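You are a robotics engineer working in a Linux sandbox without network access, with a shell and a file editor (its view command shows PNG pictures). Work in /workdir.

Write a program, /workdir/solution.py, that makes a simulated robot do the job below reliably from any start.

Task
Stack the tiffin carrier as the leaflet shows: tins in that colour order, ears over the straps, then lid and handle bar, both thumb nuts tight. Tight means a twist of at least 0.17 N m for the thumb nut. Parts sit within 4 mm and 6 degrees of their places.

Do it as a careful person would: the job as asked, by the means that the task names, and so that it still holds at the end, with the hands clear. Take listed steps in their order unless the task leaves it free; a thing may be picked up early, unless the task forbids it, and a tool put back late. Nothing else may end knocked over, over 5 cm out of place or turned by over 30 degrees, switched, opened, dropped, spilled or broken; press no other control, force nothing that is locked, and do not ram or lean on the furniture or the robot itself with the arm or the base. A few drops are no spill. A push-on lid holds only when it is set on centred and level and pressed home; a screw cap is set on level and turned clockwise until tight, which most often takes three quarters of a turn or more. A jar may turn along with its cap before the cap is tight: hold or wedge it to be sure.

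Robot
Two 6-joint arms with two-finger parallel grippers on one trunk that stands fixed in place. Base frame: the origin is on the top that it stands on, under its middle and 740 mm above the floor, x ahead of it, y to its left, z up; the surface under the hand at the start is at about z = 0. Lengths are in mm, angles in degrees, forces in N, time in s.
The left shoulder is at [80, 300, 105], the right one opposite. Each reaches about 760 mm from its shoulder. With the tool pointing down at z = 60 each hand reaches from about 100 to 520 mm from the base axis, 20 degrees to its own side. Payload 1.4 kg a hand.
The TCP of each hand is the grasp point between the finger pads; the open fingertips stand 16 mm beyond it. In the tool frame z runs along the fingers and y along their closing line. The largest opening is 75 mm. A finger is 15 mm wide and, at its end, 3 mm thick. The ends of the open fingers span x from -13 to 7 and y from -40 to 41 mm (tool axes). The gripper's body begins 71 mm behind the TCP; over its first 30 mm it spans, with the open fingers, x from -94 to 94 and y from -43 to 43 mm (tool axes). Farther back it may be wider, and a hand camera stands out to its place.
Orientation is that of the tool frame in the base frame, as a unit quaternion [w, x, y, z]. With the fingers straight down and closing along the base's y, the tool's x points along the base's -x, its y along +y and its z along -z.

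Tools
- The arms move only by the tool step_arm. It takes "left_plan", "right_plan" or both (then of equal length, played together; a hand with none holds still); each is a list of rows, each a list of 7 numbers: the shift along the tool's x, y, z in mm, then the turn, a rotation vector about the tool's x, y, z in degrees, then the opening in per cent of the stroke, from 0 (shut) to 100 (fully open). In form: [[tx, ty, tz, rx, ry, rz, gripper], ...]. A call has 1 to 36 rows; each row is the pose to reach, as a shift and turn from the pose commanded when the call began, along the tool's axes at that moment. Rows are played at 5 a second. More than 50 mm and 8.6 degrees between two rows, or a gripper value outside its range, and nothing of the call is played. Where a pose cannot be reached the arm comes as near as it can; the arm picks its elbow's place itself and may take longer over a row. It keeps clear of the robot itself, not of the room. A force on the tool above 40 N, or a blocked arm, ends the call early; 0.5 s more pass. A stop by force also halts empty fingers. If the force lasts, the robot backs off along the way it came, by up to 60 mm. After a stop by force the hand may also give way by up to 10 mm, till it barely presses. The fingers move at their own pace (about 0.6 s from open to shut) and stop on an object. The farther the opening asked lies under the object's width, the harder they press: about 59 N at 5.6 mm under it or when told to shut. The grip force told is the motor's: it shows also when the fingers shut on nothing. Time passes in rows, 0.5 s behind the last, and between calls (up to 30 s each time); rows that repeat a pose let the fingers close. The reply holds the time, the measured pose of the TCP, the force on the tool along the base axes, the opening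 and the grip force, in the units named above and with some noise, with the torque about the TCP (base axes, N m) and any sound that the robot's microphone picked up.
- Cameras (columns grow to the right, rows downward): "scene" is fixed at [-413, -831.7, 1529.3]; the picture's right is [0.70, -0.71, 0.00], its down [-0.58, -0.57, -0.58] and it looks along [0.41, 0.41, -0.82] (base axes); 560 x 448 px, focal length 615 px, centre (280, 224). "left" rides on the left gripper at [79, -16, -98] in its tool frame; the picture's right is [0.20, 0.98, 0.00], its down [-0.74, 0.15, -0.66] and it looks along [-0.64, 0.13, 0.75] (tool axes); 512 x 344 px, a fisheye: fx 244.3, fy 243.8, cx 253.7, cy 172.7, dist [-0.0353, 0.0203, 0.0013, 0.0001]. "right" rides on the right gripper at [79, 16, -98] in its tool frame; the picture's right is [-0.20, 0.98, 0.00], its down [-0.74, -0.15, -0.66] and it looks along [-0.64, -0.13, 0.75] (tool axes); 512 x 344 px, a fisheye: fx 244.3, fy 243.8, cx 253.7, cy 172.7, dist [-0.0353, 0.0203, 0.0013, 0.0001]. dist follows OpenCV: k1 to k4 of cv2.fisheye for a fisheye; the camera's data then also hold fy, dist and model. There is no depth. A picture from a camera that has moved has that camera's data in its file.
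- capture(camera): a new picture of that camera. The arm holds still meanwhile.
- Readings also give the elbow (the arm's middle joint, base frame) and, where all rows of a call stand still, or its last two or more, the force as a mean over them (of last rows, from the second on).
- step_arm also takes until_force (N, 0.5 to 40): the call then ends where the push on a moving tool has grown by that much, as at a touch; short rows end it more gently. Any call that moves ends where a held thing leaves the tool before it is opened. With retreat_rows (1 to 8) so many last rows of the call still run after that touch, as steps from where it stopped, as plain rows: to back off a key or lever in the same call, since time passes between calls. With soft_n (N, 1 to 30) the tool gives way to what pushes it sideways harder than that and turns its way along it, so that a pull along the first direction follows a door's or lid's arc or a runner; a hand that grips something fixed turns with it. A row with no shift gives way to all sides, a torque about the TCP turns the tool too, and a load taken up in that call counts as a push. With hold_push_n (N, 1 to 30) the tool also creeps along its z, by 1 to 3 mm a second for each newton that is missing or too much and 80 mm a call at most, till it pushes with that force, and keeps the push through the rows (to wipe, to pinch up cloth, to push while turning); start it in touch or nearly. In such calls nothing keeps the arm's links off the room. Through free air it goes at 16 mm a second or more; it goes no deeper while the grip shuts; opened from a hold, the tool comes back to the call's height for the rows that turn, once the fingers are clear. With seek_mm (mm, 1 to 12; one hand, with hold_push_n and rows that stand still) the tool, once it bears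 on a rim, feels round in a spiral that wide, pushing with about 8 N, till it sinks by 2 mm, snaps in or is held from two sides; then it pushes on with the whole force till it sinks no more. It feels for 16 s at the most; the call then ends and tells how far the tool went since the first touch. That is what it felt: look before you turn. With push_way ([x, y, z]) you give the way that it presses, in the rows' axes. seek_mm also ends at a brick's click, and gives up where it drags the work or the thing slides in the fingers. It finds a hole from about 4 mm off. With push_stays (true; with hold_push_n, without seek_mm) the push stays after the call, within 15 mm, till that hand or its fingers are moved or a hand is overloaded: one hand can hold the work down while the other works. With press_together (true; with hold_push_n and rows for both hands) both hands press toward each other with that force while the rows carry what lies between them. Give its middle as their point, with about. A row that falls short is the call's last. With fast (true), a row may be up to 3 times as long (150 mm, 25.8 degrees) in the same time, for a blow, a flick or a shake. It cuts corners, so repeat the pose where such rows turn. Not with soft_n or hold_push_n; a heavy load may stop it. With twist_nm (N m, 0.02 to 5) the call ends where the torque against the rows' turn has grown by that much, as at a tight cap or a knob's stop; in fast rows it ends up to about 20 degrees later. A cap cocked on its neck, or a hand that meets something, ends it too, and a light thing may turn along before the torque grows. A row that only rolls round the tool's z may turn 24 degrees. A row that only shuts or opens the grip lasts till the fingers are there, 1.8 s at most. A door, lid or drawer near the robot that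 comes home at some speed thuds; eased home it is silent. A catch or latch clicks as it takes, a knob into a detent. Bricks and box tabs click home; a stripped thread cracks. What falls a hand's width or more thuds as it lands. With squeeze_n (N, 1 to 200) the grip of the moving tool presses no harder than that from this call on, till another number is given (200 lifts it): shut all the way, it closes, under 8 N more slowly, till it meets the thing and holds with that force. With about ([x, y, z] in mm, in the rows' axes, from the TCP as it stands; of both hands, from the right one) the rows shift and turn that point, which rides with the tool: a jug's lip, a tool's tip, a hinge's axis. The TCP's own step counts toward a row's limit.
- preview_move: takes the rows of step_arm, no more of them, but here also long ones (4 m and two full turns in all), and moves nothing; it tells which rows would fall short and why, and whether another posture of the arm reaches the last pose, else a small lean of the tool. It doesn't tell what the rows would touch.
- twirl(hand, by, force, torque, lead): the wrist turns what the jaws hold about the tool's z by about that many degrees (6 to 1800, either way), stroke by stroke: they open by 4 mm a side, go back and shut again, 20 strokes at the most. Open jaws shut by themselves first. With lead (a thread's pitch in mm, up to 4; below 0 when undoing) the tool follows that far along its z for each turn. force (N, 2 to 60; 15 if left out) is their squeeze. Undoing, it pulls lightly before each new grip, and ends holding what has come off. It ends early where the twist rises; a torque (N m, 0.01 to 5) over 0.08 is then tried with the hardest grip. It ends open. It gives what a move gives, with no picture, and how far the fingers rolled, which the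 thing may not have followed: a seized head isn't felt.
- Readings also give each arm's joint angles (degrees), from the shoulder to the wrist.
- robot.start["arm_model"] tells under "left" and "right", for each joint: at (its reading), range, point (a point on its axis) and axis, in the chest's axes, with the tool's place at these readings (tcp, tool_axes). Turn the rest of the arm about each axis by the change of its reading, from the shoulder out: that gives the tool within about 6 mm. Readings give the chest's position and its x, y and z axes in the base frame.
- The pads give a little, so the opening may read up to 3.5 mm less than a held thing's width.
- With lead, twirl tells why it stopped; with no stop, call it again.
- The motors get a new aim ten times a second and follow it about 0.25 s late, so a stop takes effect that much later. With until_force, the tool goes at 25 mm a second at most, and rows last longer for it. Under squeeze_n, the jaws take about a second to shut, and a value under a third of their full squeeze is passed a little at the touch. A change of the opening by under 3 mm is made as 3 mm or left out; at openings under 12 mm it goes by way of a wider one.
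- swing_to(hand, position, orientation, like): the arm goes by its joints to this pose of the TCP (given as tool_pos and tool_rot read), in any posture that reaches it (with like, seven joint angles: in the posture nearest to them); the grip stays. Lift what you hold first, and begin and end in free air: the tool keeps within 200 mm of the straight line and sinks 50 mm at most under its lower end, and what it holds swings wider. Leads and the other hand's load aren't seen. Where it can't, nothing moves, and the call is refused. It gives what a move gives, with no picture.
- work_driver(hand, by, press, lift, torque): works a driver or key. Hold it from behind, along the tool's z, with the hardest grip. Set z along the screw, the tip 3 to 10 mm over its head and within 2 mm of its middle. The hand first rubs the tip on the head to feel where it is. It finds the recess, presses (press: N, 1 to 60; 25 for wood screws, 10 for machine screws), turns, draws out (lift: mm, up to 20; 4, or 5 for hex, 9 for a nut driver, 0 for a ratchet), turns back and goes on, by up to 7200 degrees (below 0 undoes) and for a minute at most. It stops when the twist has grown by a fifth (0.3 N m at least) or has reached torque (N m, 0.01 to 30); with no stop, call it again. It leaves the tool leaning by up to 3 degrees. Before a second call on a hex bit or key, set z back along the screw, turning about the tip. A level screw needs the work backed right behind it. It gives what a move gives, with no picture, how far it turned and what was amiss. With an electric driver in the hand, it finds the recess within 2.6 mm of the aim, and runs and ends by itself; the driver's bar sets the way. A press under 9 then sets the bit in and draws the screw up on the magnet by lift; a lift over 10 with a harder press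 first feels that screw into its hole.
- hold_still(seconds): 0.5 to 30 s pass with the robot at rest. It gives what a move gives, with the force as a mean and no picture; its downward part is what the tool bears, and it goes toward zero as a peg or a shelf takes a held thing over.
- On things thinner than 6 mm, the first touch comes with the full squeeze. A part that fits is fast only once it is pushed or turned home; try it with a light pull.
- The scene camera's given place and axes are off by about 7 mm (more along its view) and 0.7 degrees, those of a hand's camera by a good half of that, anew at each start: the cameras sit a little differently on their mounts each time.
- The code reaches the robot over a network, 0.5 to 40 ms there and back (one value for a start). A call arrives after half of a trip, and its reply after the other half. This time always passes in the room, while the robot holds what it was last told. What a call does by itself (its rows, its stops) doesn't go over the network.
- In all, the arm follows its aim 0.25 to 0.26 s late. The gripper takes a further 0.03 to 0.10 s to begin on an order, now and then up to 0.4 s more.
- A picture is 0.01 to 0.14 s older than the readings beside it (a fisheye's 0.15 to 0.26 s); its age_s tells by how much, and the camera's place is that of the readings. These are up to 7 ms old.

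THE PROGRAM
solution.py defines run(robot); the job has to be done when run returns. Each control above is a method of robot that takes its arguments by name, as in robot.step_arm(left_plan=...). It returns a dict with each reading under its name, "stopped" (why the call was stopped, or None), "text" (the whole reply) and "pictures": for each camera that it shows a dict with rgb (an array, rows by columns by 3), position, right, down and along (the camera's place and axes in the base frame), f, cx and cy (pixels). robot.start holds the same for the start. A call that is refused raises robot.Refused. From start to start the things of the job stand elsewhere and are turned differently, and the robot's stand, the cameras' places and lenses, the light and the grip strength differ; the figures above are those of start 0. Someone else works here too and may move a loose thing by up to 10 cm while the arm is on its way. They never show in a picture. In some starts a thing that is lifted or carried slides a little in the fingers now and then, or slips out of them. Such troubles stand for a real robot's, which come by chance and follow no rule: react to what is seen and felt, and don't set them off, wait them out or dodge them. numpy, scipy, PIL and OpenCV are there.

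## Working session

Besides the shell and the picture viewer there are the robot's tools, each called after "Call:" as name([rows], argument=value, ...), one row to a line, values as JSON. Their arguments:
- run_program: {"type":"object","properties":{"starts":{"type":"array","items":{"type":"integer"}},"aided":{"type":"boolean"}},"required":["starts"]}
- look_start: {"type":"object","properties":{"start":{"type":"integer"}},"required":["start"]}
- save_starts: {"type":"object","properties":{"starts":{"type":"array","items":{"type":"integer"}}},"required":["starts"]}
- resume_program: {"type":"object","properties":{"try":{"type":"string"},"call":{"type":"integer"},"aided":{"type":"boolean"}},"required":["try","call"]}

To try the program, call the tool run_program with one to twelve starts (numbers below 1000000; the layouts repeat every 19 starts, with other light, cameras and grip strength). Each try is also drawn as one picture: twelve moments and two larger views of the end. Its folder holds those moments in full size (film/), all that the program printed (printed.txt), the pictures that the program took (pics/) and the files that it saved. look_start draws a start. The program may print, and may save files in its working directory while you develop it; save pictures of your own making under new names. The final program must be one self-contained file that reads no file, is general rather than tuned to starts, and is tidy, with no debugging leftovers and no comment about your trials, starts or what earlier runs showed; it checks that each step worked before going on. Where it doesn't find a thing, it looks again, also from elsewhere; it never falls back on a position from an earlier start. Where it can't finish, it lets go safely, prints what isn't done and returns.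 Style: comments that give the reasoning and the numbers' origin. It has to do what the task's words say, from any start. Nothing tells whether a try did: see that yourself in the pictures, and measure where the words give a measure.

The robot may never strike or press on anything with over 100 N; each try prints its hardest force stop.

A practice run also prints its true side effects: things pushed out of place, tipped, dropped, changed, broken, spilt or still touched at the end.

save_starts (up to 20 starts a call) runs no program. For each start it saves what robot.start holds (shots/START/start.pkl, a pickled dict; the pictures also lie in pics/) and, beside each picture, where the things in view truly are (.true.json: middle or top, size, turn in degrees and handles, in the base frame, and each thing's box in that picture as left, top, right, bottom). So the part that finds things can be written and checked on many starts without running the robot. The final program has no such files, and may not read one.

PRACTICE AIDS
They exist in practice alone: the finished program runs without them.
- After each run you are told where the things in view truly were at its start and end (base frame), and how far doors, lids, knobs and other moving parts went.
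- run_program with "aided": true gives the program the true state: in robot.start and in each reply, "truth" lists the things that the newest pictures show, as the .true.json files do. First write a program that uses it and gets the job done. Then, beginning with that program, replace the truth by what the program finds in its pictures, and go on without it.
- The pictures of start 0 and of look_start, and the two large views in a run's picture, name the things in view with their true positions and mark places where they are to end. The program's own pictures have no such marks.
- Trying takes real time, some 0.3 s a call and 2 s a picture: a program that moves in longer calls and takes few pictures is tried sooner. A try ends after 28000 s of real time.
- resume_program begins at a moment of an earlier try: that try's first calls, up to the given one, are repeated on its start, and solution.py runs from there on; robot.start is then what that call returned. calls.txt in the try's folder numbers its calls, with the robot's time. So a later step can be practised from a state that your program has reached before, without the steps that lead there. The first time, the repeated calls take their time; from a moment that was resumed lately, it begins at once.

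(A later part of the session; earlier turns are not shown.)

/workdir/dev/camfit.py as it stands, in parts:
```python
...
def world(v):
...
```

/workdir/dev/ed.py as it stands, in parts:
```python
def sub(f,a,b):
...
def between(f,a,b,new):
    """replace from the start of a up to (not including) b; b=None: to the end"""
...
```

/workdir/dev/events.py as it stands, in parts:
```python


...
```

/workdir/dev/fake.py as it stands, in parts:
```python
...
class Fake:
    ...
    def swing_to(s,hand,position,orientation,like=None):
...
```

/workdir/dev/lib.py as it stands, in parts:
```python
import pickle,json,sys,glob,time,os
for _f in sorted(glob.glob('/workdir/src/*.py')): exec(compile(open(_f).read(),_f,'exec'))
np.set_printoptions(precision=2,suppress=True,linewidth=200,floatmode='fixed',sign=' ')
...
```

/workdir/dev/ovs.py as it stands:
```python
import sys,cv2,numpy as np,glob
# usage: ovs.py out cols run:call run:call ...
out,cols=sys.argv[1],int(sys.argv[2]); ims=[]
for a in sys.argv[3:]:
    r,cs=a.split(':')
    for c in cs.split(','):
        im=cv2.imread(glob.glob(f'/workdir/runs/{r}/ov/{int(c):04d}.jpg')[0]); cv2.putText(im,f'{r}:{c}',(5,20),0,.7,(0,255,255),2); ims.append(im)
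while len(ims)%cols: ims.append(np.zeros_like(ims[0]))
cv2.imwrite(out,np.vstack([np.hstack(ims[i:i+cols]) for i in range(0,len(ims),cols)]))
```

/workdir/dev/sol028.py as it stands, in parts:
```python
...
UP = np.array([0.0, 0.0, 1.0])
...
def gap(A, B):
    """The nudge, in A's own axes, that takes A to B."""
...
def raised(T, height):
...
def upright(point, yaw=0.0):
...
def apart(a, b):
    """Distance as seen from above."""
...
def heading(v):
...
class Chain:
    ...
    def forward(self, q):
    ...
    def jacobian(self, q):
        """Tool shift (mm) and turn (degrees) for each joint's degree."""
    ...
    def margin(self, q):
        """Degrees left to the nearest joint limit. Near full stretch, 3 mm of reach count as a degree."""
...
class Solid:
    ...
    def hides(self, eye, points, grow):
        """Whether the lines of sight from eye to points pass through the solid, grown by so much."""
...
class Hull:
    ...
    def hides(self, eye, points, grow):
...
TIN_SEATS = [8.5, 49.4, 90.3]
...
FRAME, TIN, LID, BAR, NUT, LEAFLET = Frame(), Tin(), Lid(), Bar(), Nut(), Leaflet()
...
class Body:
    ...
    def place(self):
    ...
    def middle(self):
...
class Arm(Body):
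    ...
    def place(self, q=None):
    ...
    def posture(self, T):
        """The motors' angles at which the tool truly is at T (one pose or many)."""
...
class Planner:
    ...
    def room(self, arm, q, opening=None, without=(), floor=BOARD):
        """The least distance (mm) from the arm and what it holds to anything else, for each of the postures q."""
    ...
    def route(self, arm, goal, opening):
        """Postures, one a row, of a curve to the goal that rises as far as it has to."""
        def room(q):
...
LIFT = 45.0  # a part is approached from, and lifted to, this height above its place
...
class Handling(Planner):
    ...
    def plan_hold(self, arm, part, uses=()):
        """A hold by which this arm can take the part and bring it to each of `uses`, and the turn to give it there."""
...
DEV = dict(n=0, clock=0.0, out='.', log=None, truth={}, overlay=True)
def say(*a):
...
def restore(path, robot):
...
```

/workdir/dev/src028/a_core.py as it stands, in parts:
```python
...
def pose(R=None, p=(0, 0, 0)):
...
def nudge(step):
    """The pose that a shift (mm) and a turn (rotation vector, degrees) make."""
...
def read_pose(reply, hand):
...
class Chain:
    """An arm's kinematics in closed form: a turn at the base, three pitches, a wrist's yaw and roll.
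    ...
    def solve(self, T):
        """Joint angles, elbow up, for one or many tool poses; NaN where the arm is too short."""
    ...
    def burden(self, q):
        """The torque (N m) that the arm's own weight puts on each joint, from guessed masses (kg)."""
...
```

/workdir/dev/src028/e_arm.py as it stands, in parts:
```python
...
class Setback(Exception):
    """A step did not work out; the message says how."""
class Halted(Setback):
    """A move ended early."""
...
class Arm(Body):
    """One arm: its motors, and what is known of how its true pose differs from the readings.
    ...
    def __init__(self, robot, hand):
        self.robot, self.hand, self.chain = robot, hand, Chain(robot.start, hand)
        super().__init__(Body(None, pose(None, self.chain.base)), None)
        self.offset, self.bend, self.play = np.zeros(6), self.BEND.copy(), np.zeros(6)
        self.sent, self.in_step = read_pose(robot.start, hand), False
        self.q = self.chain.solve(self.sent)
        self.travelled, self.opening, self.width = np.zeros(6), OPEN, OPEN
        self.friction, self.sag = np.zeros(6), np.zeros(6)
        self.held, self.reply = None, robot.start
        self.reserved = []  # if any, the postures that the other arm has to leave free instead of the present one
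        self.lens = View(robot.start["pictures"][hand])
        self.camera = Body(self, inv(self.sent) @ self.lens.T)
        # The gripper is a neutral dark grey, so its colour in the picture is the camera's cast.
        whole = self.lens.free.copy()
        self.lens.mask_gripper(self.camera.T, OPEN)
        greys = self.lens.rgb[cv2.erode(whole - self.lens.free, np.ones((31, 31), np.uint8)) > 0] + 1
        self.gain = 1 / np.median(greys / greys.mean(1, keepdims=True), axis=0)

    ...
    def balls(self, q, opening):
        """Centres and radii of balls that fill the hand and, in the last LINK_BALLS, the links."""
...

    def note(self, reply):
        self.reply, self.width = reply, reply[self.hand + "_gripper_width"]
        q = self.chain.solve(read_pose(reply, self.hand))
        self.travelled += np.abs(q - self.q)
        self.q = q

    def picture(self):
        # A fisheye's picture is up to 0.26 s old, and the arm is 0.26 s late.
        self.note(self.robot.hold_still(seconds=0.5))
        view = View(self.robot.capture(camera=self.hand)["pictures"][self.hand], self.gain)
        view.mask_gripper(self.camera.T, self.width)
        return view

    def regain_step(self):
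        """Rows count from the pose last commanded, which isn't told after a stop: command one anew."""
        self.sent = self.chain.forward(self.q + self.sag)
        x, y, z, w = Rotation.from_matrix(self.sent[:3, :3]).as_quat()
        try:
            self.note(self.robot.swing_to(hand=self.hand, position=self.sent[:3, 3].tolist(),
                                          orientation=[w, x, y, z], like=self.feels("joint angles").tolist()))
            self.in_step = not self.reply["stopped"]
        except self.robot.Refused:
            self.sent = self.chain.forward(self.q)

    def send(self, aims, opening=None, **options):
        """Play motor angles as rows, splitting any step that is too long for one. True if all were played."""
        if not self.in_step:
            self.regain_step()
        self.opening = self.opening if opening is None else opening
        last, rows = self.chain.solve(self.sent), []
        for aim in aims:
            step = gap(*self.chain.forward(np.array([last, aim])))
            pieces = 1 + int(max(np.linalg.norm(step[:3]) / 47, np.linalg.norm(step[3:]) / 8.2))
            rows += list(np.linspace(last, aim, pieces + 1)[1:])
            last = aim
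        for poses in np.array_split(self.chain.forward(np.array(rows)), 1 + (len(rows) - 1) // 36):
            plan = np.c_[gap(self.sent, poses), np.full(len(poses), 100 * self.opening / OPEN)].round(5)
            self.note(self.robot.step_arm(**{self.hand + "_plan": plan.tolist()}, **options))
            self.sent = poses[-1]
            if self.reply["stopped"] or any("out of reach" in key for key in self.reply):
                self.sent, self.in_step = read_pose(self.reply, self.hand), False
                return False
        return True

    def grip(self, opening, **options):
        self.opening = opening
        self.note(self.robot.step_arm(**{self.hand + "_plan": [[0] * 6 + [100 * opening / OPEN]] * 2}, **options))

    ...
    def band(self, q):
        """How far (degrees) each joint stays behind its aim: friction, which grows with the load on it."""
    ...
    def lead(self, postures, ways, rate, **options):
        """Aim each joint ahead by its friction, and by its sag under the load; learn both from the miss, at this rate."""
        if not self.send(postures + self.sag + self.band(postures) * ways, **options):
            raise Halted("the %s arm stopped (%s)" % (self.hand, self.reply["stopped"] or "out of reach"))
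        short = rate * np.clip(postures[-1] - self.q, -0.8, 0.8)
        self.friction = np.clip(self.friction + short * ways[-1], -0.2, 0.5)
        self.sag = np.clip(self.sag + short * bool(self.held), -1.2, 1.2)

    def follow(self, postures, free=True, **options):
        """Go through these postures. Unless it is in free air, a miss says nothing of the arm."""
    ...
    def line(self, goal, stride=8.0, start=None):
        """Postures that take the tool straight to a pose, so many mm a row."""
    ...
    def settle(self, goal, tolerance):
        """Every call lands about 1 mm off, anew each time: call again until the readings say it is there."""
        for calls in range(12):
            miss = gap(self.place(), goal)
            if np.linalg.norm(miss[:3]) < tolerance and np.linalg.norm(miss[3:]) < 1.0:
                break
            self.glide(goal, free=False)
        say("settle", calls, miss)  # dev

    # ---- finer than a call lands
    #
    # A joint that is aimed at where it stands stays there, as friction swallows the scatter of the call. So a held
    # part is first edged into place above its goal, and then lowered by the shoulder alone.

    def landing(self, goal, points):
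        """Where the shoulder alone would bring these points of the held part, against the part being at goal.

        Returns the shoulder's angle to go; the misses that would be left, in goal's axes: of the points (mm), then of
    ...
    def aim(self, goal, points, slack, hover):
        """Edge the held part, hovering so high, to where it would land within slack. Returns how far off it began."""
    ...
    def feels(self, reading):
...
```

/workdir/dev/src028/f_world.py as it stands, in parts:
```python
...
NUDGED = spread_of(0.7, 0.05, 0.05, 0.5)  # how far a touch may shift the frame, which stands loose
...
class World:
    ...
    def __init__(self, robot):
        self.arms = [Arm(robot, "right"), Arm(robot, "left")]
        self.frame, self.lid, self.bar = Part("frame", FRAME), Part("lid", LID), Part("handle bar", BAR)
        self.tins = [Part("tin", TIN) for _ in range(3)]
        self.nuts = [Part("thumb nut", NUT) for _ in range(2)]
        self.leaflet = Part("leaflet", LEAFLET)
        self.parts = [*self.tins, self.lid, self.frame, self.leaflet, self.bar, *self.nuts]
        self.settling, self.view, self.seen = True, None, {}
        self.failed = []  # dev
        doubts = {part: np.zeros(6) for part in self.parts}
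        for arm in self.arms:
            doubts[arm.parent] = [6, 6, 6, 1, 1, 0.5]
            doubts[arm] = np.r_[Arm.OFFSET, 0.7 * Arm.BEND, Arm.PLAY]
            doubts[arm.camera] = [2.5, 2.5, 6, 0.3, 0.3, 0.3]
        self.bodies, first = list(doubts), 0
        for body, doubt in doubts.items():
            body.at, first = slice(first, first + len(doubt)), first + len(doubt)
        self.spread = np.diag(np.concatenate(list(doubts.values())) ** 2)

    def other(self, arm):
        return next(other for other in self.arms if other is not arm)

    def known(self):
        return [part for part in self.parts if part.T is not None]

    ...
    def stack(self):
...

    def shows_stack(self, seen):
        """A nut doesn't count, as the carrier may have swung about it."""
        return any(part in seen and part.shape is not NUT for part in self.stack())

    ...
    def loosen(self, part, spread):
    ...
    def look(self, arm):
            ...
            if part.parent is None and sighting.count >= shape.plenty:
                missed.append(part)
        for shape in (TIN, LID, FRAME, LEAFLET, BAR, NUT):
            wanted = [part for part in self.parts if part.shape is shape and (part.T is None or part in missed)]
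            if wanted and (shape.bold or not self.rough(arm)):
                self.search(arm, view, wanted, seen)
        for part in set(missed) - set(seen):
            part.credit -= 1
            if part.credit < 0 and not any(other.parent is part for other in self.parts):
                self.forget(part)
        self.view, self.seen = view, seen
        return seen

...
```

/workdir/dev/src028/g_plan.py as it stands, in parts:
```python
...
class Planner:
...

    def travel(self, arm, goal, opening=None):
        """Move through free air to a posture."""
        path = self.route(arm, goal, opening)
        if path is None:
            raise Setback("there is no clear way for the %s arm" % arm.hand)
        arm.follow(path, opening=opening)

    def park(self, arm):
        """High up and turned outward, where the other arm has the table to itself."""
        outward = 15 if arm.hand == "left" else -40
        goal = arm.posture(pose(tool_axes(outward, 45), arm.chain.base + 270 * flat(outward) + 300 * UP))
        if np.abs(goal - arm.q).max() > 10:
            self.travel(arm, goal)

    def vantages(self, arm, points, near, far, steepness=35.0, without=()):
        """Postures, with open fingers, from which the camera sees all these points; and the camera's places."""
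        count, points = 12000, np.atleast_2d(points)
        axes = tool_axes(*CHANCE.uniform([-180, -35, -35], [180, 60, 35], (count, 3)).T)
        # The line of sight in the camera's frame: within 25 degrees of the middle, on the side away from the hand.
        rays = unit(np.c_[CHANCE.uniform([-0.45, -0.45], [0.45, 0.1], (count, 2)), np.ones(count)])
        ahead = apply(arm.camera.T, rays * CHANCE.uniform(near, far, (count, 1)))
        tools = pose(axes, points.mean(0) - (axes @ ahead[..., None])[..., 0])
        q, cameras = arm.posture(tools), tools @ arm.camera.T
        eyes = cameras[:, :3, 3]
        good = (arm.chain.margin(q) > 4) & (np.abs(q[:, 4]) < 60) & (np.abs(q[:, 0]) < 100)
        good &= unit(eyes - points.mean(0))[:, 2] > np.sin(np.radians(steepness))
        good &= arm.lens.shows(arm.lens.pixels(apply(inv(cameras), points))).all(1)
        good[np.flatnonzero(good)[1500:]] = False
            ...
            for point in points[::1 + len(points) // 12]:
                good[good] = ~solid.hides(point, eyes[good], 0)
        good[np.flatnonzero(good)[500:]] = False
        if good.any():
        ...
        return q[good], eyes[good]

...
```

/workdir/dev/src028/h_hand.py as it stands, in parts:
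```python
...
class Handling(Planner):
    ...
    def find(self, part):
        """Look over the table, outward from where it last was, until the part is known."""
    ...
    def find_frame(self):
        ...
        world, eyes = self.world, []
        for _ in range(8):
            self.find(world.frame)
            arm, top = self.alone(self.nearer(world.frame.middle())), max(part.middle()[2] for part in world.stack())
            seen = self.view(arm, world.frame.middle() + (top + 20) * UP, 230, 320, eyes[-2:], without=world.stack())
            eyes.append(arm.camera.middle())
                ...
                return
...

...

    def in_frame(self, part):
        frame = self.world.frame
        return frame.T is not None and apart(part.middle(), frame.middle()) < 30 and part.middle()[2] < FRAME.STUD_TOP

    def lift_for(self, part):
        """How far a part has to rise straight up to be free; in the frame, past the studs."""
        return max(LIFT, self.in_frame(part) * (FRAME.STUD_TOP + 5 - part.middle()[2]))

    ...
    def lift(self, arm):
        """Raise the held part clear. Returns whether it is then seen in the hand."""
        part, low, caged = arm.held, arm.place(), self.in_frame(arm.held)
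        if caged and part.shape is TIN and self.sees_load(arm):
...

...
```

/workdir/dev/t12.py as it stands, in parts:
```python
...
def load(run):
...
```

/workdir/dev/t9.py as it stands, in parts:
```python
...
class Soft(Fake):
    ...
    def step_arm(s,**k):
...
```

```bash
cd /workdir; cat > dev/t22.py <<'EOF'
# commanded and measured joint angles over some calls: run from to
import glob,sys,pickle,numpy as np
exec(open('/workdir/src/a_core.py').read())
np.set_printoptions(precision=2, suppress=True, linewidth=200, floatmode='fixed',sign=' ')
a,b=int(sys.argv[2]),int(sys.argv[3]); q0=None
f=open('/workdir/runs/'+sys.argv[1]+'/calls.pkl','rb'); cmd={'left':None,'right':None}; n=-1
while n<b:
    name,kw,r=pickle.load(f); n+=1
    if name=='start': ch={h:Chain(r,h) for h in cmd}
    if name=='swing_to':
        w,x,y,z=kw['orientation']; cmd[kw['hand']]=pose(Rotation.from_quat([x,y,z,w]).as_matrix(),kw['position'])
    if name=='step_arm':
        for h in cmd:
            if h+'_plan' in kw and cmd[h] is not None:
                cmd[h]=cmd[h]@nudge(kw[h+'_plan'][-1][:6]); q=ch[h].solve(read_pose(r,h))
                if n>=a:
                    if q0 is None: q0=q; print(h,q0,'burden',ch[h].burden(q))
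                    print(n,q-q0,'lag',ch[h].solve(cmd[h])-q,r[h+'_contact_force'])
EOF
export OMP_NUM_THREADS=1; python3 dev/t22.py 028_start44 857 865; python3 dev/t22.py 028_start38 816 823;  python3 dev/t22.py 028_start54 717 724; python3 dev/t22.py 028_start56 46 53; python3 dev/t22.py 028_start44 406 413
```

```text
left [-55.45  19.50 -11.67 -46.22 -24.34 -23.43] burden [ 0.00  8.86  6.05  1.13  0.14 -0.00]
858 [ 0.00  0.00  0.00  0.00  0.00  0.00] lag [ 0.17  1.32 -1.89  0.62  0.61  0.55] [-0.4, 1.5, -0.2]
859 [-0.06  0.35 -0.38 -0.10  0.08  0.07] lag [ 0.15  0.97 -1.51 -0.27  0.53  0.33] [1.9, -0.9, 1.5]
860 [ 0.05  0.27 -0.25 -0.20 -0.08  0.11] lag [ 0.14  0.36 -1.65  0.29  0.69  0.08] [-1.6, 0.5, -0.4]
861 [-0.08  0.26 -0.19 -0.27 -0.06  0.06] lag [ 0.08  0.86 -1.71  0.80  0.67  0.00] [0.8, -0.7, 0.4]
862 [ 0.07  0.46 -0.43  0.06 -0.18 -0.03] lag [ 0.14  0.72 -1.47  0.55  0.79  0.25] [-2.7, 1.2, -1.9]
863 [-0.04  0.31 -0.31 -0.32 -0.14  0.09] lag [ 0.01 -0.36 -1.58 -0.33  0.75  0.39] [-0.9, 1.6, -0.8]
864 [ 0.03  0.36 -0.45 -0.02 -0.02 -0.08] lag [ 0.13  0.52 -1.44  0.64  0.63  0.21] [0.2, -0.5, 0.6]
865 [-0.12  0.25 -0.28 -0.26  0.21  0.29] lag [ 0.16  0.33 -1.62 -0.02  0.41  0.25] [0.1, 1.2, -0.9]
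left [-47.35  19.97 -11.00 -56.89 -31.20 -27.96] burden [ 0.00  9.07  6.20  1.26  0.15  0.00]
817 [ 0.00  0.00  0.00  0.00  0.00  0.00] lag [ 0.13 -1.26  0.96 -0.31 -0.56 -0.54] [-1.0, -0.4, -0.7]
818 [-0.23  0.02 -0.14  0.03  0.01  0.07] lag [-0.33 -1.28  1.09 -0.78 -0.37 -0.05] [0.1, 0.8, 0.0]
819 [-0.09  0.10 -0.20  0.09 -0.37 -0.01] lag [-0.09 -1.36  1.16 -0.85 -0.01 -0.24] [-1.6, 1.8, -2.0]
820 [-0.24  0.06 -0.24 -0.01 -0.06  0.25] lag [-0.26 -1.32  1.20 -0.75  0.44 -0.20] [2.2, -2.3, 1.0]
821 [ 0.05  0.12 -0.26 -0.04 -0.25  0.04] lag [-0.19 -1.38  1.22 -0.72  0.08 -0.58] [-1.4, -0.1, -0.3]
822 [-0.16  0.09 -0.24 -0.09 -0.16  0.04] lag [-0.40 -1.35  1.19 -0.63  0.54 -0.16] [1.1, -1.6, 0.8]
823 [-0.11  0.04 -0.05 -0.07 -0.01  0.15] lag [-0.22 -1.30  1.01 -0.46  0.15 -0.28] [-0.3, 0.2, -2.2]
left [-50.65  23.03 -20.32 -46.97 -18.78 -21.74] burden [ 0.00  9.39  6.09  1.24  0.10  0.00]
718 [ 0.00  0.00  0.00  0.00  0.00  0.00] lag [ 0.27 -2.25  2.21 -1.17  0.53 -0.41] [3.4, -4.4, 2.2]
719 [-0.25  0.09 -0.18  0.16 -0.04 -0.01] lag [-0.03 -2.34  2.39 -1.32  0.31 -0.17] [1.5, -1.8, 0.2]
720 [ 0.05 -0.13  0.24  0.07  0.07 -0.03] lag [ 0.22 -2.12  1.97 -1.24  0.33 -0.11] [1.6, -0.9, 0.5]
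721 [-0.28 -0.12  0.21  0.03  0.11  0.02] lag [-0.13 -2.13  2.00 -1.20 -0.06 -0.09] [2.8, -3.1, 2.4]
722 [ 0.09 -0.25  0.49 -0.18 -0.09 -0.16] lag [ 0.18 -2.00  1.72 -0.99  0.00 -0.07] [2.1, -3.4, 1.4]
723 [-0.33 -0.05  0.12  0.12  0.18  0.20] lag [-0.11 -2.20  2.09 -1.29  0.36  0.11] [2.3, -1.5, 1.4]
724 [ 0.01 -0.35  0.73 -0.41 -0.11  0.04] lag [ 0.26 -1.90  1.48 -0.75 -0.18 -0.54] [2.5, -3.0, 2.1]
right [ 29.96 -28.41  16.87 -16.91  28.05  40.04] burden [ 0.00  1.40  5.41  0.93 -0.17  0.00]
46 [ 0.00  0.00  0.00  0.00  0.00  0.00] lag [ 0.67 -0.40 -1.27 -1.65 -0.74 -0.29] [0.8, -1.3, -2.8]
47 [ 0.14  0.13 -0.14  0.14 -0.02  0.17] lag [ 0.53 -0.24 -1.14 -1.79 -0.72 -0.11] [0.1, -1.0, -3.0]
48 [ 0.50  0.08 -0.28  0.08 -0.29 -0.09] lag [ 0.17 -0.48 -0.99 -1.73 -0.45 -0.31] [-0.3, -1.4, -3.2]
49 [ 0.22  0.26 -0.45  0.16 -0.31  0.04] lag [-0.18 -0.55 -0.83 -1.81 -0.08  0.29] [-1.2, 1.1, -3.2]
50 [ 0.37  0.16 -0.39  0.17 -0.08  0.07] lag [ 0.26 -0.55 -0.88 -1.82 -0.25 -0.14] [0.7, -0.7, -2.7]
51 [ 0.44 -0.01 -0.20 -0.08 -0.52 -0.28] lag [-0.12 -0.39 -1.08 -1.57 -0.21  0.13] [0.8, -0.5, -2.3]
52 [ 0.44  0.03 -0.25 -0.03 -0.37 -0.14] lag [-0.27 -0.11 -1.03 -1.62  0.52  0.63] [0.1, -0.1, -3.7]
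53 [ 0.17  0.02 -0.23 -0.08 -0.25 -0.01] lag [ 0.00 -0.18 -1.05 -1.57  0.11  0.48] [-0.5, 1.5, -1.9]
left [ -0.91   5.56  35.42 -36.01 -12.41  84.58] burden [ 0.00  5.35  4.54  0.13  0.12  0.00]
406 [ 0.00  0.00  0.00  0.00  0.00  0.00] lag [ 0.08  0.52  0.14 -1.13 -0.50  0.42] [-0.4, -0.4, 1.4]
407 [-0.26  0.02  0.88 -1.20  0.05  0.30] lag [ 0.00  0.80 -0.32 -0.70 -0.04  0.49] [-0.7, 0.5, 0.3]
408 [-0.05  0.06  0.74 -0.93  0.06  0.40] lag [ 0.23  0.76 -0.94 -0.07 -0.21 -0.36] [0.8, 0.6, 0.4]
409 [-0.04  0.20  0.68 -1.06 -0.01  0.06] lag [-0.12  0.54 -0.88 -0.84 -0.17 -0.36] [-2.3, -0.7, 0.7]
410 [-0.16  0.17  0.69 -1.02  0.05  0.51] lag [-0.03 -0.02 -0.89 -0.69 -0.00  0.28] [-2.1, 0.1, -0.8]
411 [ 0.03  0.16  0.69 -1.10  0.07  0.00] lag [ 0.01  0.12 -0.89 -0.80 -0.22 -0.31] [-1.4, -0.9, 0.0]
412 [-0.17  0.10  0.78 -1.18  0.06  0.29] lag [-0.13  0.24 -0.98 -0.33 -0.29  0.49] [0.2, 0.0, 0.0]
413 [-0.10  0.08  0.84 -1.20  0.05  0.30] lag [ 0.15  0.53 -1.04  0.10 -0.25 -0.25] [-1.2, 0.2, 0.2]
```

```bash
cd /workdir; grep -av "TRUTH\| best " runs/028_start48/dev.txt | sed -n '/closed tin/,/CHECKPOINT 3/p' | cut -c1-150 | sed 's/tin[12]:[^ ]* //g; s/lea5:[^ ]* //; s/bar6:[^ ]* //' | grep -v "REL" | head -64; grep -a -B6 -A8 "SETBACK" runs/028_start50/dev.txt | cut -c1-170 | head -40
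```

```text
80 138s closed tin 2.5 52.2 [ 1.04  0.17  0.22 -0.07  0.11  0.13]
83 141s look r 0.3 tin0:0.98/123/1 lid3:0.90/18/3 fra4:0.76/94/3 | 
83 141s in hand [ 1.21  0.07  0.50  0.74 -0.29 -0.75] [0.64 0.47 0.73 0.27 0.20 0.37] sag [-0.01 -0.05 -0.07  0.07  0.00  0.02]
86 145s look r 0.3 tin0:0.98/123/0 | 
98 154s settle 11 [-1.91  1.53 -2.40 -0.36 -0.79  0.05]
100 155s look r 0.2 tin0:0.97/124/0 | 
103 159s look r 0.3 tin0:0.94/123/0 | 
103 159s SETBACK the frame isn't where it was ['stack_tin', 'mate', 'offer', 'watch']
106 162s look r 0.3 tin0:0.95/123/0 | 
110 165s look r 0.3 tin0:0.95/123/0 | 
115 174s look l 0.4 nut8:0.98/65/2 fra4:0.56/194/7 | 
119 182s look r 0.2 tin0:1.00/123/0 | 
123 187s set down [ 428.12 -258.32    7.52] -0.0
125 188s look r 0.2 tin0:0.88/138/0 | 
125 188s order [0.96 1.00 0.99]
128 192s look r 0.1 tin0:0.90/133/2 | 
130 194s settle 1 [ 1.50 -1.19  0.28  0.44  0.36  0.08]
131 195s closed tin 3.6 52.3 [-1.76  0.97  0.57 -0.44 -0.47 -0.07]
134 198s look r 0.4 tin0:0.98/123/13 | 
134 198s in hand [ 4.44  0.64  1.57  0.92  0.01 -3.58] [0.57 0.45 0.64 0.26 0.20 0.36] sag [-0.01 -0.03 -0.06 -0.07  0.01 -0.01]
137 202s look r 0.3 tin0:0.98/123/0 | 
138 203s settle 1 [-1.98  0.06 -0.70 -0.10 -0.46  0.04]
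140 204s look r 0.4 tin0:0.99/123/0 fra4:0.81/19/12 | 
143 208s look r 0.3 tin0:0.98/123/0 | 
145 210s aim [6.3, 3.3, 1.0] h 5.1
147 211s look r 0.3 tin0:0.98/123/0 | 
147 211s aim [0.5] h 4.6
150 213s look r 0.3 tin0:0.98/121/0 | 
150 213s SETBACK the frame isn't where it was ['stack_tin', 'mate', 'offer', 'watch']
153 216s look r 0.3 tin0:0.99/121/0 | 
157 220s look r 0.3 tin0:0.98/123/0 | 
162 230s look l 1.0 lid3:0.77/51/2 nut8:0.93/65/1 | fra4:0.51/165/-1 nut7:0.10/24/-1
165 234s look l 0.6 fra4:0.82/182/5 | 
169 242s look r 0.2 tin0:1.00/123/0 | 
173 248s set down [ 428.12 -258.32    7.52] 0.0
175 249s look r 0.2 tin0:0.88/138/0 | 
175 249s order [0.97 1.00 0.99]
178 252s look r 0.3 tin0:0.89/133/3 | 
180 255s settle 1 [ 0.12 -0.34 -0.23  0.13  0.02  0.07]
181 256s closed tin 3.4 52.0 [ 0.23  0.34  1.27 -0.10 -0.14  0.04]
184 259s look r 0.4 tin0:0.97/124/9 | 
184 259s in hand [ 3.75  0.50  1.28  1.00 -0.22 -3.34] [0.54 0.48 0.62 0.26 0.20 0.37] sag [ 0.00 -0.06 -0.08 -0.02 -0.01 -0.00]
187 263s look r 0.3 tin0:0.94/123/0 | 
188 264s settle 1 [-2.02  0.66 -0.85 -0.06 -0.70  0.25]
190 265s look r 0.3 tin0:0.95/124/0 fra4:0.86/19/5 | 
193 269s look r 0.4 tin0:0.94/124/0 fra4:0.60/19/7 | 
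198 273s aim [4.9, 1.6, 1.6, 1.1, 2.6, 0.3] h 4.9
200 274s look r 0.3 tin0:0.93/124/0 fra4:0.67/20/2 | 
200 274s aim [0.7] h 5.1
203 276s look r 0.2 tin0:0.94/124/0 | 
203 276s dipped tin [0.00 0.00 0.00] seen [-0.20  1.19 -7.02 -0.22  1.18 -9.07] tilt 1.0 [-0.7, -0.8, -1.0]
205 278s look r 0.4 tin0:0.94/124/0 | 
208 280s look r 0.3 tin0:0.98/120/0 fra4:0.75/28/10 | 
210 282s aim [3.9, 1.4, 0.7] h 2.8
212 283s look r 0.3 tin0:0.97/120/0 fra4:0.85/27/5 | 
213 284s aim [1.6, 0.8] h 3.3
216 286s look r 0.5 tin0:0.97/118/0 fra4:0.78/50/4 | 
216 286s dipped tin [0.00 0.00 0.00] seen [-0.74 -0.24 -6.27 -0.75  0.70 -7.59] tilt 0.6 [-1.8, -0.5, -1.2]
219 291s look r 0.4 tin0:0.98/82/1 fra4:0.70/59/1 | 
219 291s   near [-1.18  0.83  4.99  0.06  0.47  0.13] [0.6, -0.1, -0.1]
225 296s settle 6 [-0.84 -0.45 -0.45  0.02 -0.14 -0.00]
228 298s look r 0.6 tin0:0.96/82/1 fra4:0.76/54/1 | 
228 298s   down [ 0.71  0.41 -0.16  0.11 -0.01 -0.06] [0.0, -0.3, 3.0]
232 302s look r 0.3 tin0:0.89/94/7 fra4:0.87/60/2 | 
122 172s look r 0.2 tin0:0.93/119/5 tin2:0.96/153/2 tin1:0.95/83/2 fra4:0.89/116/6 lea5:1.00/50/2 | bar6:0.45/20/-1
122 172s   sits tin True [-1.12 -0.89 -0.83 -0.01  0.31 -0.32] rise -0.5
122 172s CHECKPOINT 3
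122 172s order [1.00 0.99]
122 172s best r 212 room 13.1 margin 13.4 cost 1.2 [ 51.00  24.00 -31.00 -17.00 -26.00 -46.00]
122 172s best r 213 room 13.0 margin 12.6 cost 0.5 [ 49.00  24.00 -32.00 -16.00 -19.00 -38.00]
122 172s SETBACK there is no clear way for the right arm ['stack_tin', 'bring', 'take', 'travel']
124 179s order [1.00 0.99]
124 179s best r 218 room 14.1 margin 12.3 cost 0.8 [ 50.00  25.00 -33.00 -15.00 -23.00 -43.00]
124 179s best r 211 room 13.1 margin 12.5 cost 0.4 [ 49.00  24.00 -32.00 -15.00 -18.00 -37.00]
124 179s SETBACK there is no clear way for the right arm ['stack_tin', 'bring', 'take', 'travel']
126 186s order [1.00 0.99]
126 186s best r 219 room 12.6 margin 12.6 cost 0.4 [ 49.00  24.00 -32.00 -16.00 -18.00 -36.00]
126 186s best r 200 room 12.7 margin 12.8 cost 0.5 [ 49.00  24.00 -32.00 -16.00 -19.00 -38.00]
129 195s look r 0.2 tin2:0.95/154/2 tin1:0.84/48/1 bar6:0.96/71/3 | nut7:0.72/54/-1
133 199s settle 3 [-0.72 -0.94 -0.80  0.17 -0.19  0.01]
134 200s closed tin 3.2 56.7 [-0.68  0.87  0.96 -0.02 -0.12 -0.15]
137 203s look r 0.6 tin2:0.99/109/9 tin1:0.80/49/5 bar6:0.93/43/3 | 
137 203s in hand [ 3.06  2.17  1.19 -0.38 -0.20  3.37] [0.54 0.55 0.49 0.27 0.19 0.40] sag [ 0.01 -0.02 -0.06 -0.02 -0.00  0.01]
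```

```bash
cd /workdir; rm -f /tmp/a.jpg; python3 dev/ovs.py /tmp/a.jpg 2 028_start48:86,103; python3 -c "
import cv2; im=cv2.imread('/tmp/a.jpg'); cv2.imwrite('/tmp/a.jpg',cv2.resize(im,None,fx=.65,fy=.65,interpolation=cv2.INTER_AREA))"
```

```text
(no output)
```

View /tmp/a.jpg

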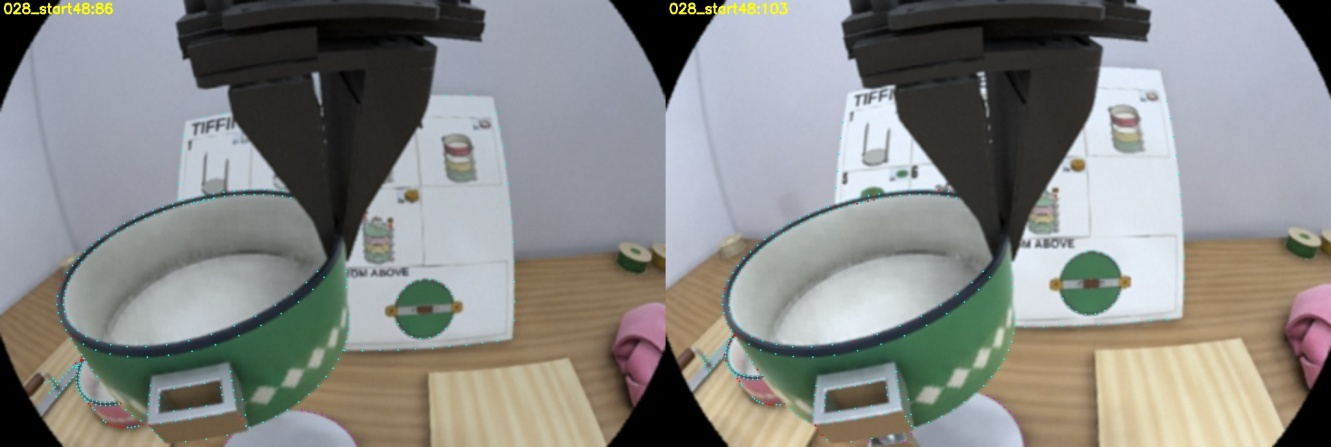

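```bash
cd /workdir; cat dev/t6.py; cat dev/t12.py | head -40; ls runs/028_start50/ck
```

```text
# dry run of planning on the kinematic fake with a perfect look
exec(open('/workdir/dev/lib.py').read()); exec(open('/workdir/dev/rp.py').read()); exec(open('/workdir/dev/fake.py').read())
def fake_job(n):
    rb=Fake(n); job=Job(rb); W=job.world
    for shape in TRUE_NAMES:
        ts=sorted(truth_of(rb.start,shape),key=lambda x:(x[0][1,3]>-100,x[0][0,3]))
        for p,(T,t) in zip([p for p in W.parts if p.shape is shape],ts):
            if shape is LEAFLET: T=upright([*t['centre'][:2],0],t['yaw']+90)@upright([-95,0,0])
            if shape is NUT and t['tilt']>5: R=spin(0,-t['tilt']); T=pose(R,np.array(t['centre'])-R@[0,0,7])
            W.assume(p,T,spread_of(1,1,1,1))
    job.hues=np.eye(3); job.level_spots=[p.middle() for p in W.tins]
    for a in W.arms: a.glide(pose(tool_axes(0,40),a.middle()+[-20,0,150]),30); a.band=lambda q:0*np.asarray(q)
    return job
def look(s,a): s.seen={p:1 for p in s.known()}; return s.seen
World.look=look
_t=Handling.take
def take(s,arm,part,*a,**k): DEV['w']=part.shape.width; return _t(s,arm,part,*a,**k)
Handling.take=take
_r=Fake.r
def r(s):
    for h in s.w: s.w[h]=max(s.w[h],DEV.get('w',0))
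    return _r(s)
Fake.r=r
DEV['out']='/tmp'
if __name__=='__main__':
  for n in map(int,sys.argv[1:]):
    job=fake_job(n); out=[]; say('=====',n)
    for name,step in (('t0',lambda: job.stack_tin(0)),('t1',lambda: job.stack_tin(1)),('t2',lambda: job.stack_tin(2)),('lid',job.put_lid),('bar',job.put_bar)):
        t=time.process_time(); c=job.right.robot.t
        try: step(); out.append('%s %.0f/%.0fs'%(name,time.process_time()-t,job.right.robot.t-c))
        except Setback as e: out.append(name+' FAIL '+str(e)+' '+str([f.name for f in traceback.extract_tb(e.__traceback__)][2:])); break
    print(n,*out)
# usage: t12.py sol.py run from_ck(0 = start) upto ; replays the job on the recorded replies, compares looks with the truth
import sys,glob
sol,run_,ck,upto=sys.argv[1],sys.argv[2],int(sys.argv[3]),int(sys.argv[4])
exec(open(sol).read())
if 'log_events' not in globals(): exec(open('/workdir/dev/events.py').read())
if not ck and upto>9999: DEV['events']=open(f'/workdir/runs/{run_}/events.pkl','wb')
def load(run):
    out=[]
    with open(f'/workdir/runs/{run}/calls.pkl','rb') as f:
        while len(out)<=upto:
            try: out.append(pickle.load(f))
            except Exception: break
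    return out
class Done(BaseException): pass
class Tape:
    class Refused(Exception): pass
    def __init__(s,calls,i): s.calls,s.i=calls,i; s.start=s.dec(calls[0][2])
    def dec(s,r):
        r=dict(r); r['pictures']={k:{**p,'rgb':cv2.imdecode(p['rgb'],1)} for k,p in r.get('pictures',{}).items()}; return r
    def __getattr__(s,name):
        def call(**kw):
            s.i+=1; DEV['n']=s.i
            if s.i>=len(s.calls): raise Done
            n,k,r=s.calls[s.i]
            if n!=name: print('DIVERGED',s.i,n,name); raise Done
            if 'refused' in r: raise s.Refused(r['refused'])
            noted(name,r); return s.dec(r)
        return call
calls=load(run_); rb=Tape(calls,ck)
DEV.update(out='/tmp',log=sys.stdout,overlay=False)
job=restore(f'/workdir/runs/{run_}/ck/{ck}.pkl',rb) if ck else Job(rb)
def hook(W,arm,seen):
    out=[]
    for p in [arm.held,W.frame]:
        if p is None or p.T is None: continue
        ts=[t for t in DEV['truth'] if t['name']==TRUE_NAMES[p.shape]]
        if not ts: continue
        h={TIN:22.5,FRAME:86.5,NUT:7,LID:13.5,BAR:21.8}[p.shape]
        c=apply(p.place(),[0,0,h]); t=min(ts,key=lambda t:np.linalg.norm(c-t['centre']))
        out.append('%s err %s yaw %.1f tilt %.1f/%.1f'%(p.name[:5],(c-t['centre']).round(1),wrap(heading(p.place()[:3,0])-t['yaw'],180),tilt(p.place()),t['tilt']))
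122.pkl
177.pkl
228.pkl
268.pkl
342.pkl
52.pkl
554.pkl
56.pkl
718.pkl
813.pkl
894.pkl
897.pkl
```

```bash
cd /workdir; cat > dev/t23.py <<'EOF'
exec(open('/workdir/dev/lib.py').read())
DEV.update(out='/tmp',log=sys.stdout)
job=restore('/workdir/runs/028_start50/ck/122.pkl',None); W=job.world; arm=job.right
print('q',arm.q,'tool',arm.middle(),'frame',W.frame.middle(),heading(W.frame.T[:3,0]),'left',job.left.q)
tin=W.tins[1]; print('tin',tin.middle())
z=TIN_SEATS[1]; studs=FRAME.STUD_TOP-TIN.EAR_FOOT-z
uses=[W.frame.place()@upright((z+h)*UP) for h in [0, studs / 3, 2 * studs / 3, studs + 18]]
hold,_=job.plan_hold(arm,tin,uses); goal=arm.posture(raised(tin.place()@hold,LIFT)); print('goal',goal, job.room(arm,np.array([arm.q,goal]),22,floor=55), job.room(arm,np.array([arm.q,goal]),75,floor=55))
for i in range(4):
    t=time.process_time(); print(job.route(arm,goal,22) is not None, round(time.process_time()-t,1))
ends=np.array([arm.q,goal]); rises=[np.linalg.pinv(arm.chain.jacobian(q)[:3]) @ UP for q in ends]; s=np.linspace(0,1,21)[:,None]
for h in (0,90,160,250,350):
    pulls=ends+h*np.array(rises); corners=(ends[0],pulls[0],pulls.mean(0),pulls[1],ends[1])
    path = sum(k * s ** i * (1 - s) ** (4 - i) * q for i, (k, q) in enumerate(zip((1, 4, 6, 4, 1), corners)))
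    print(h,job.room(arm,path,75,floor=55).round().astype(int),arm.chain.margin(path).min().round())
EOF
export OMP_NUM_THREADS=1; python3 dev/t23.py
```

```text
Traceback (most recent call last):
  File "/workdir/dev/t23.py", line 2, in <module>
    DEV.update(out='/tmp',log=sys.stdout)
    ^^^
NameError: name 'DEV' is not defined
```

```bash
cd /workdir; sed -i "1s#\$#; exec(open('/workdir/dev/rp.py').read())#" dev/t23.py; export OMP_NUM_THREADS=1; python3 dev/t23.py
```

```text
q [ 48.71   1.22  13.03 -38.16  -7.27  -9.30] tool [294.53 -60.55 128.44] frame [370.15 -55.65  -0.09] 178.17097602504234 left [ 14.81 -18.35  -2.83 -19.77  -0.15  -0.04]
tin [ 281.35  200.33    7.59]
122 0s best r 212 room 13.1 margin 13.4 cost 1.2 [ 51.00  24.00 -31.00 -17.00 -26.00 -46.00]
goal [ 70.24  35.65 -22.30 -47.83  11.74  14.76] [  2.48  28.30] [ 25.24  28.30]
False 2.0
False 1.9
False 1.8
False 1.8
0 [ 25  25  23  18  10   5   2  15  31  50  61  58  55  50  42  38  35  32  30  29  28] 19.0
90 [  25   30   26   21   16   15   25   40   56   73   89   95   94   96  100  101   92   78   63   46   28] 19.0
160 [  25   30   30   30   37   47   59   72   86  101  110  110  109  108  106  105   77   70   71   60   28] 18.0
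250 [  25   31   43   64   86  105  107  107  108  109  109  110  110  110  109  108  106   77   65   74   28] 18.0
350 [  25   35   70  105  103  101  101  101  102  104  105  107  109  110  110  110  108  106   72   66   28] 17.0
```

```bash
cd /workdir; cat > /tmp/e1.py <<'EOF'
exec(open('/workdir/dev/ed.py').read())
# --- arms know each other; a stop voids both commands
sub('e_arm.py','''        self.held, self.reply = None, robot.start
''','''        self.held, self.other, self.reply = None, None, robot.start
''')
between('e_arm.py','    def note(self, reply):','    def picture(self):','''    def read(self, reply):
        self.reply, self.width = reply, reply[self.hand + "_gripper_width"]
        q = self.chain.solve(read_pose(reply, self.hand))
        self.travelled += np.abs(q - self.q)
        self.q = q

    def note(self, reply):
        """Take in a reply. False if the call fell short: then either arm may have dropped the pose last commanded."""
        short = reply.get("stopped") or any("out of reach" in key for key in reply)
        for arm in (self, self.other) if short else ():
            arm.read(reply)
            arm.in_step = False
        self.read(reply)
        return not short

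''')
between('e_arm.py','    def regain_step(self):','    def send(self','''    def regain_step(self):
        """Rows count from the pose last commanded, which isn't told after a stop: command one anew."""
        self.sent = self.chain.forward(self.q + self.sag)
        x, y, z, w = Rotation.from_matrix(self.sent[:3, :3]).as_quat()
        try:
            self.in_step = self.note(self.robot.swing_to(hand=self.hand, position=self.sent[:3, 3].tolist(),
                                                         orientation=[w, x, y, z], like=self.feels("joint angles").tolist()))
        except self.robot.Refused:
            self.sent = self.chain.forward(self.q)

''')
sub('e_arm.py','''splitting any step that is too long for one. True if all were played."""''','''splitting any step that is too long for one."""''')
between('e_arm.py','''            self.note(self.robot.step_arm(**{self.hand + "_plan": plan.tolist()}''','    def grip(self','''            self.sent = poses[-1]
            if not self.note(self.robot.step_arm(**{self.hand + "_plan": plan.tolist()}, **options)):
                raise Halted("a move of the %s arm fell short (%s)" % (self.hand, self.reply["stopped"] or "out of reach"))

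''')
between('e_arm.py','''        if not self.send(postures + self.sag''','''        short = rate''','''        self.send(postures + self.sag + self.band(postures) * ways, **options)
        # Friction and load keep a joint up to 3 degrees from its aim.
        if rate and np.abs(postures[-1] - self.q).max() > 6:
            self.in_step = False
            raise Halted("the %s arm didn't get where it was sent" % self.hand)
''')
between('e_arm.py','''        for calls in range(12):
            miss = gap(self.place(), goal)''','''    # ---- finer than''','''        urge = np.zeros(6)
        for _ in range(12):
            miss = gap(self.place(), goal)
            if np.linalg.norm(miss[:3]) < tolerance and np.linalg.norm(miss[3:]) < 1.0:
                break
            self.follow(self.line(goal) + urge, free=False)
            # A joint that stays short is aimed farther each time, until it has passed its goal.
            short = self.posture(goal) - self.q
            urge = np.clip(urge * (urge * short > 0) + 0.3 * short, -1, 1)
        say("settle", _, miss)  # dev
        if np.linalg.norm(miss[:3]) > 12:
            raise Setback("the %s hand is held up by something" % self.hand)

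''')
sub('f_world.py','''        self.arms = [Arm(robot, "right"), Arm(robot, "left")]
''','''        right, left = self.arms = [Arm(robot, "right"), Arm(robot, "left")]
        right.other, left.other = left, right
''')
between('f_world.py','    def other(self, arm):','    def known(self)','')
import glob,re
for f in glob.glob('/workdir/src/*.py'):
    s=open(f).read(); t=re.sub(r'self\.(world\.)?other\(arm\)','arm.other',s)
    if t!=s: open(f,'w').write(t)
sub('g_plan.py','''        other = arm.other
        middles, sizes = other.balls(np.array(other.reserved or [other.q]), other.width)
''','''        middles, sizes = arm.other.balls(np.array(arm.other.reserved or [arm.other.q]), arm.other.width)
''')
# --- the frame is kept while something covers its disc
sub('f_world.py','''            if part.credit < 0 and not any(other.parent is part for other in self.parts):
''','''            # The frame is searched by its disc, so it couldn't be found anew with a part on that.
            if part.credit < 0 and not (part is self.frame and any(map(self.in_frame, self.known()))):
''')
sub('f_world.py','''    def shows_stack(self, seen):''','''    def in_frame(self, part):
        """Whether a part is between the straps, be it stacked or fallen there."""
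        frame = self.frame
        return (frame.T is not None and part is not frame
                and apart(part.middle(), frame.middle()) < FRAME.DISC and part.middle()[2] < FRAME.STUD_TOP)

    def shows_stack(self, seen):''')
between('h_hand.py','    def in_frame(self, part):','    def lift_for','')
sub('h_hand.py','self.in_frame(part)','self.world.in_frame(part)')
sub('h_hand.py','self.in_frame(arm.held)','self.world.in_frame(arm.held)')
sub('h_hand.py','''        for _ in range(8):
            self.find(world.frame)
''','''        for attempt in range(8):
            self.find(world.frame)
            world.loosen(world.frame, (2 + 2 * attempt) ** 2 * NUDGED)
''')
sub('h_hand.py','230, 320, eyes[-2:], without=world.stack())','230, 320, eyes[-2:], without=world.parts)')
sub('g_plan.py','''                good[good] = ~solid.hides(point, eyes[good], 0)
''','''                # What encloses a point, such as a tin that it lies in, speaks against no place in particular.
                good[good] = ~solid.hides(point, eyes[good], 0) | solid.hides(point, point, 0)
''')
between('g_plan.py','    def travel(self','    def park(self','''    def travel(self, arm, goal, opening=None, detour=True):
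        """Move through free air to a posture; if there is no direct way, by way of the arm's parking place."""
        path = self.route(arm, goal, opening)
        if path is None and detour:
            self.park(arm)
            path = self.route(arm, goal, opening)
        if path is None:
            raise Setback("there is no clear way for the %s arm" % arm.hand)
        arm.follow(path, opening=opening)

''')
sub('g_plan.py','''            self.travel(arm, goal)
''','''            self.travel(arm, goal, detour=False)
''')
EOF
cat dev/ed.py; python3 /tmp/e1.py; grep -n "other" src/*.py dev/*.py | grep -v "for other\|others" | grep "other(" 
```

```text
def sub(f,a,b):
    f='/workdir/'+(f if '/' in f else 'src/'+f); s=open(f).read(); assert s.count(a)==1,(f,s.count(a),a); open(f,'w').write(s.replace(a,b))
def between(f,a,b,new):
    """replace from the start of a up to (not including) b; b=None: to the end"""
    f='/workdir/'+(f if '/' in f else 'src/'+f); s=open(f).read(); assert s.count(a)==1,(f,s.count(a),a); i=s.index(a); j=len(s) if b is None else s.index(b,i+len(a)); open(f,'w').write(s[:i]+new+s[j:])
src/i_nut.py:157:        arm, helper = self.arm, self.world.other(self.arm)
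dev/sol026.py:1442:    def other(self, arm):
dev/sol026.py:1461:        other = self.other(arm)
dev/sol026.py:1592:        self.park(self.other(arm))
dev/sol026.py:1914:        arm, helper = self.arm, self.hands.other(self.arm)
dev/sol027.py:1238:    def other(self, arm):
dev/sol027.py:1341:        view.T, eye, hulls = arm.camera.place(), arm.camera.middle(), self.other(arm).hulls()
dev/sol027.py:1502:        other = self.world.other(arm)
dev/sol027.py:1566:        for solid in self.world.solids(without) + self.world.other(arm).hulls():
dev/sol027.py:1646:        self.park(self.world.other(arm))
dev/sol027.py:1997:        arm, helper = self.arm, self.world.other(self.arm)
dev/sol028.py:1242:    def other(self, arm):
dev/sol028.py:1347:        view.T, eye, hulls = arm.camera.place(), arm.camera.middle(), self.other(arm).hulls()
dev/sol028.py:1508:        other = self.world.other(arm)
dev/sol028.py:1572:        for solid in self.world.solids(without) + self.world.other(arm).hulls():
dev/sol028.py:1652:        self.park(self.world.other(arm))
dev/sol028.py:2008:        arm, helper = self.arm, self.world.other(self.arm)
```

```bash
cd /workdir; cat > dev/t24.py <<'EOF'
# joint lags of the pressing arm
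import glob,sys,pickle,re,numpy as np
exec(open('/workdir/src/a_core.py').read())
np.set_printoptions(precision=1, suppress=True, linewidth=200, floatmode='fixed',sign=' ')
rows=[]
for d in sorted(sum([glob.glob('/workdir/runs/%s*'%a) for a in sys.argv[1:]],[])):
    ns=[int(l.split()[0]) for l in open(d+'/dev.txt',errors='ignore') if ' press F' in l]
    f=open(d+'/calls.pkl','rb'); cmd={'left':None,'right':None}; n=-1
    while True:
        try: name,kw,r=pickle.load(f)
        except EOFError: break
        n+=1
        if name=='start': ch={h:Chain(r,h) for h in cmd}
        if name=='swing_to':
            w,x,y,z=kw['orientation']; cmd[kw['hand']]=pose(Rotation.from_quat([x,y,z,w]).as_matrix(),kw['position'])
        if 'blocked' in (r.get('stopped') or ''): print(d[-11:],n,r['stopped'][:90])
        if name=='step_arm':
            for h in cmd:
                if h+'_plan' in kw and cmd[h] is not None:
                    cmd[h]=cmd[h]@nudge(kw[h+'_plan'][-1][:6]); M=read_pose(r,h)
                    if n in ns: g=gap(M,cmd[h]); rows.append((d[-11:],n,h[0],ch[h].solve(cmd[h])-ch[h].solve(M),np.linalg.norm(g[:3]).round(),np.linalg.norm(g[3:]).round(1),(cmd[h]-M)[:3,3]))
for r in sorted(rows,key=lambda r:-r[3][1])[:9]: print(*r)
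print(len(rows),np.abs([r[3] for r in rows]).max(0),max(r[4] for r in rows),max(r[5] for r in rows))
EOF
export OMP_NUM_THREADS=1; python3 dev/t24.py 026 027 028
```

```text
028_start49 863 stopped in row 19 (left hand): the arm was blocked (hand on something outside); the comman
/026_start2 2464 l [ 0.4  4.6  1.6  8.8  2.5 -0.6] 70.0 15.3 [-18.2  34.1 -58.9]
028_start49 887 l [-0.1  4.6  1.4  8.0 -2.0  2.6] 78.0 14.2 [-16.2  18.1 -74.2]
026_start13 4169 l [ 0.2  4.4  2.0  7.1  3.9 -1.5] 73.0 13.5 [-13.8  25.4 -66.6]
028_start44 938 l [ 0.1  4.2  1.2  9.3  1.6 -1.3] 76.0 14.8 [-16.5  33.7 -66.5]
027_start20 897 l [ 0.3  4.0  2.1  8.1  2.2 -1.6] 71.0 13.2 [ -4.0  12.7 -69.8]
028_start49 1023 l [-0.3  3.9  2.0  8.3  1.1 -0.3] 77.0 14.2 [-16.6  20.6 -72.0]
027_start36 1065 l [ 0.2  3.9  3.1  5.5  2.1  2.5] 69.0 14.1 [-13.5  31.0 -60.4]
028_start45 722 l [-0.2  3.8  1.7  7.9 -0.9  1.4] 75.0 13.6 [-24.0  23.2 -66.9]
028_start45 813 l [-0.3  3.8  2.3  7.2  2.9 -1.4] 76.0 13.0 [-15.4  18.8 -72.4]
74 [ 0.4  4.6  3.7  9.3  6.0  2.6] 78.0 15.3
```

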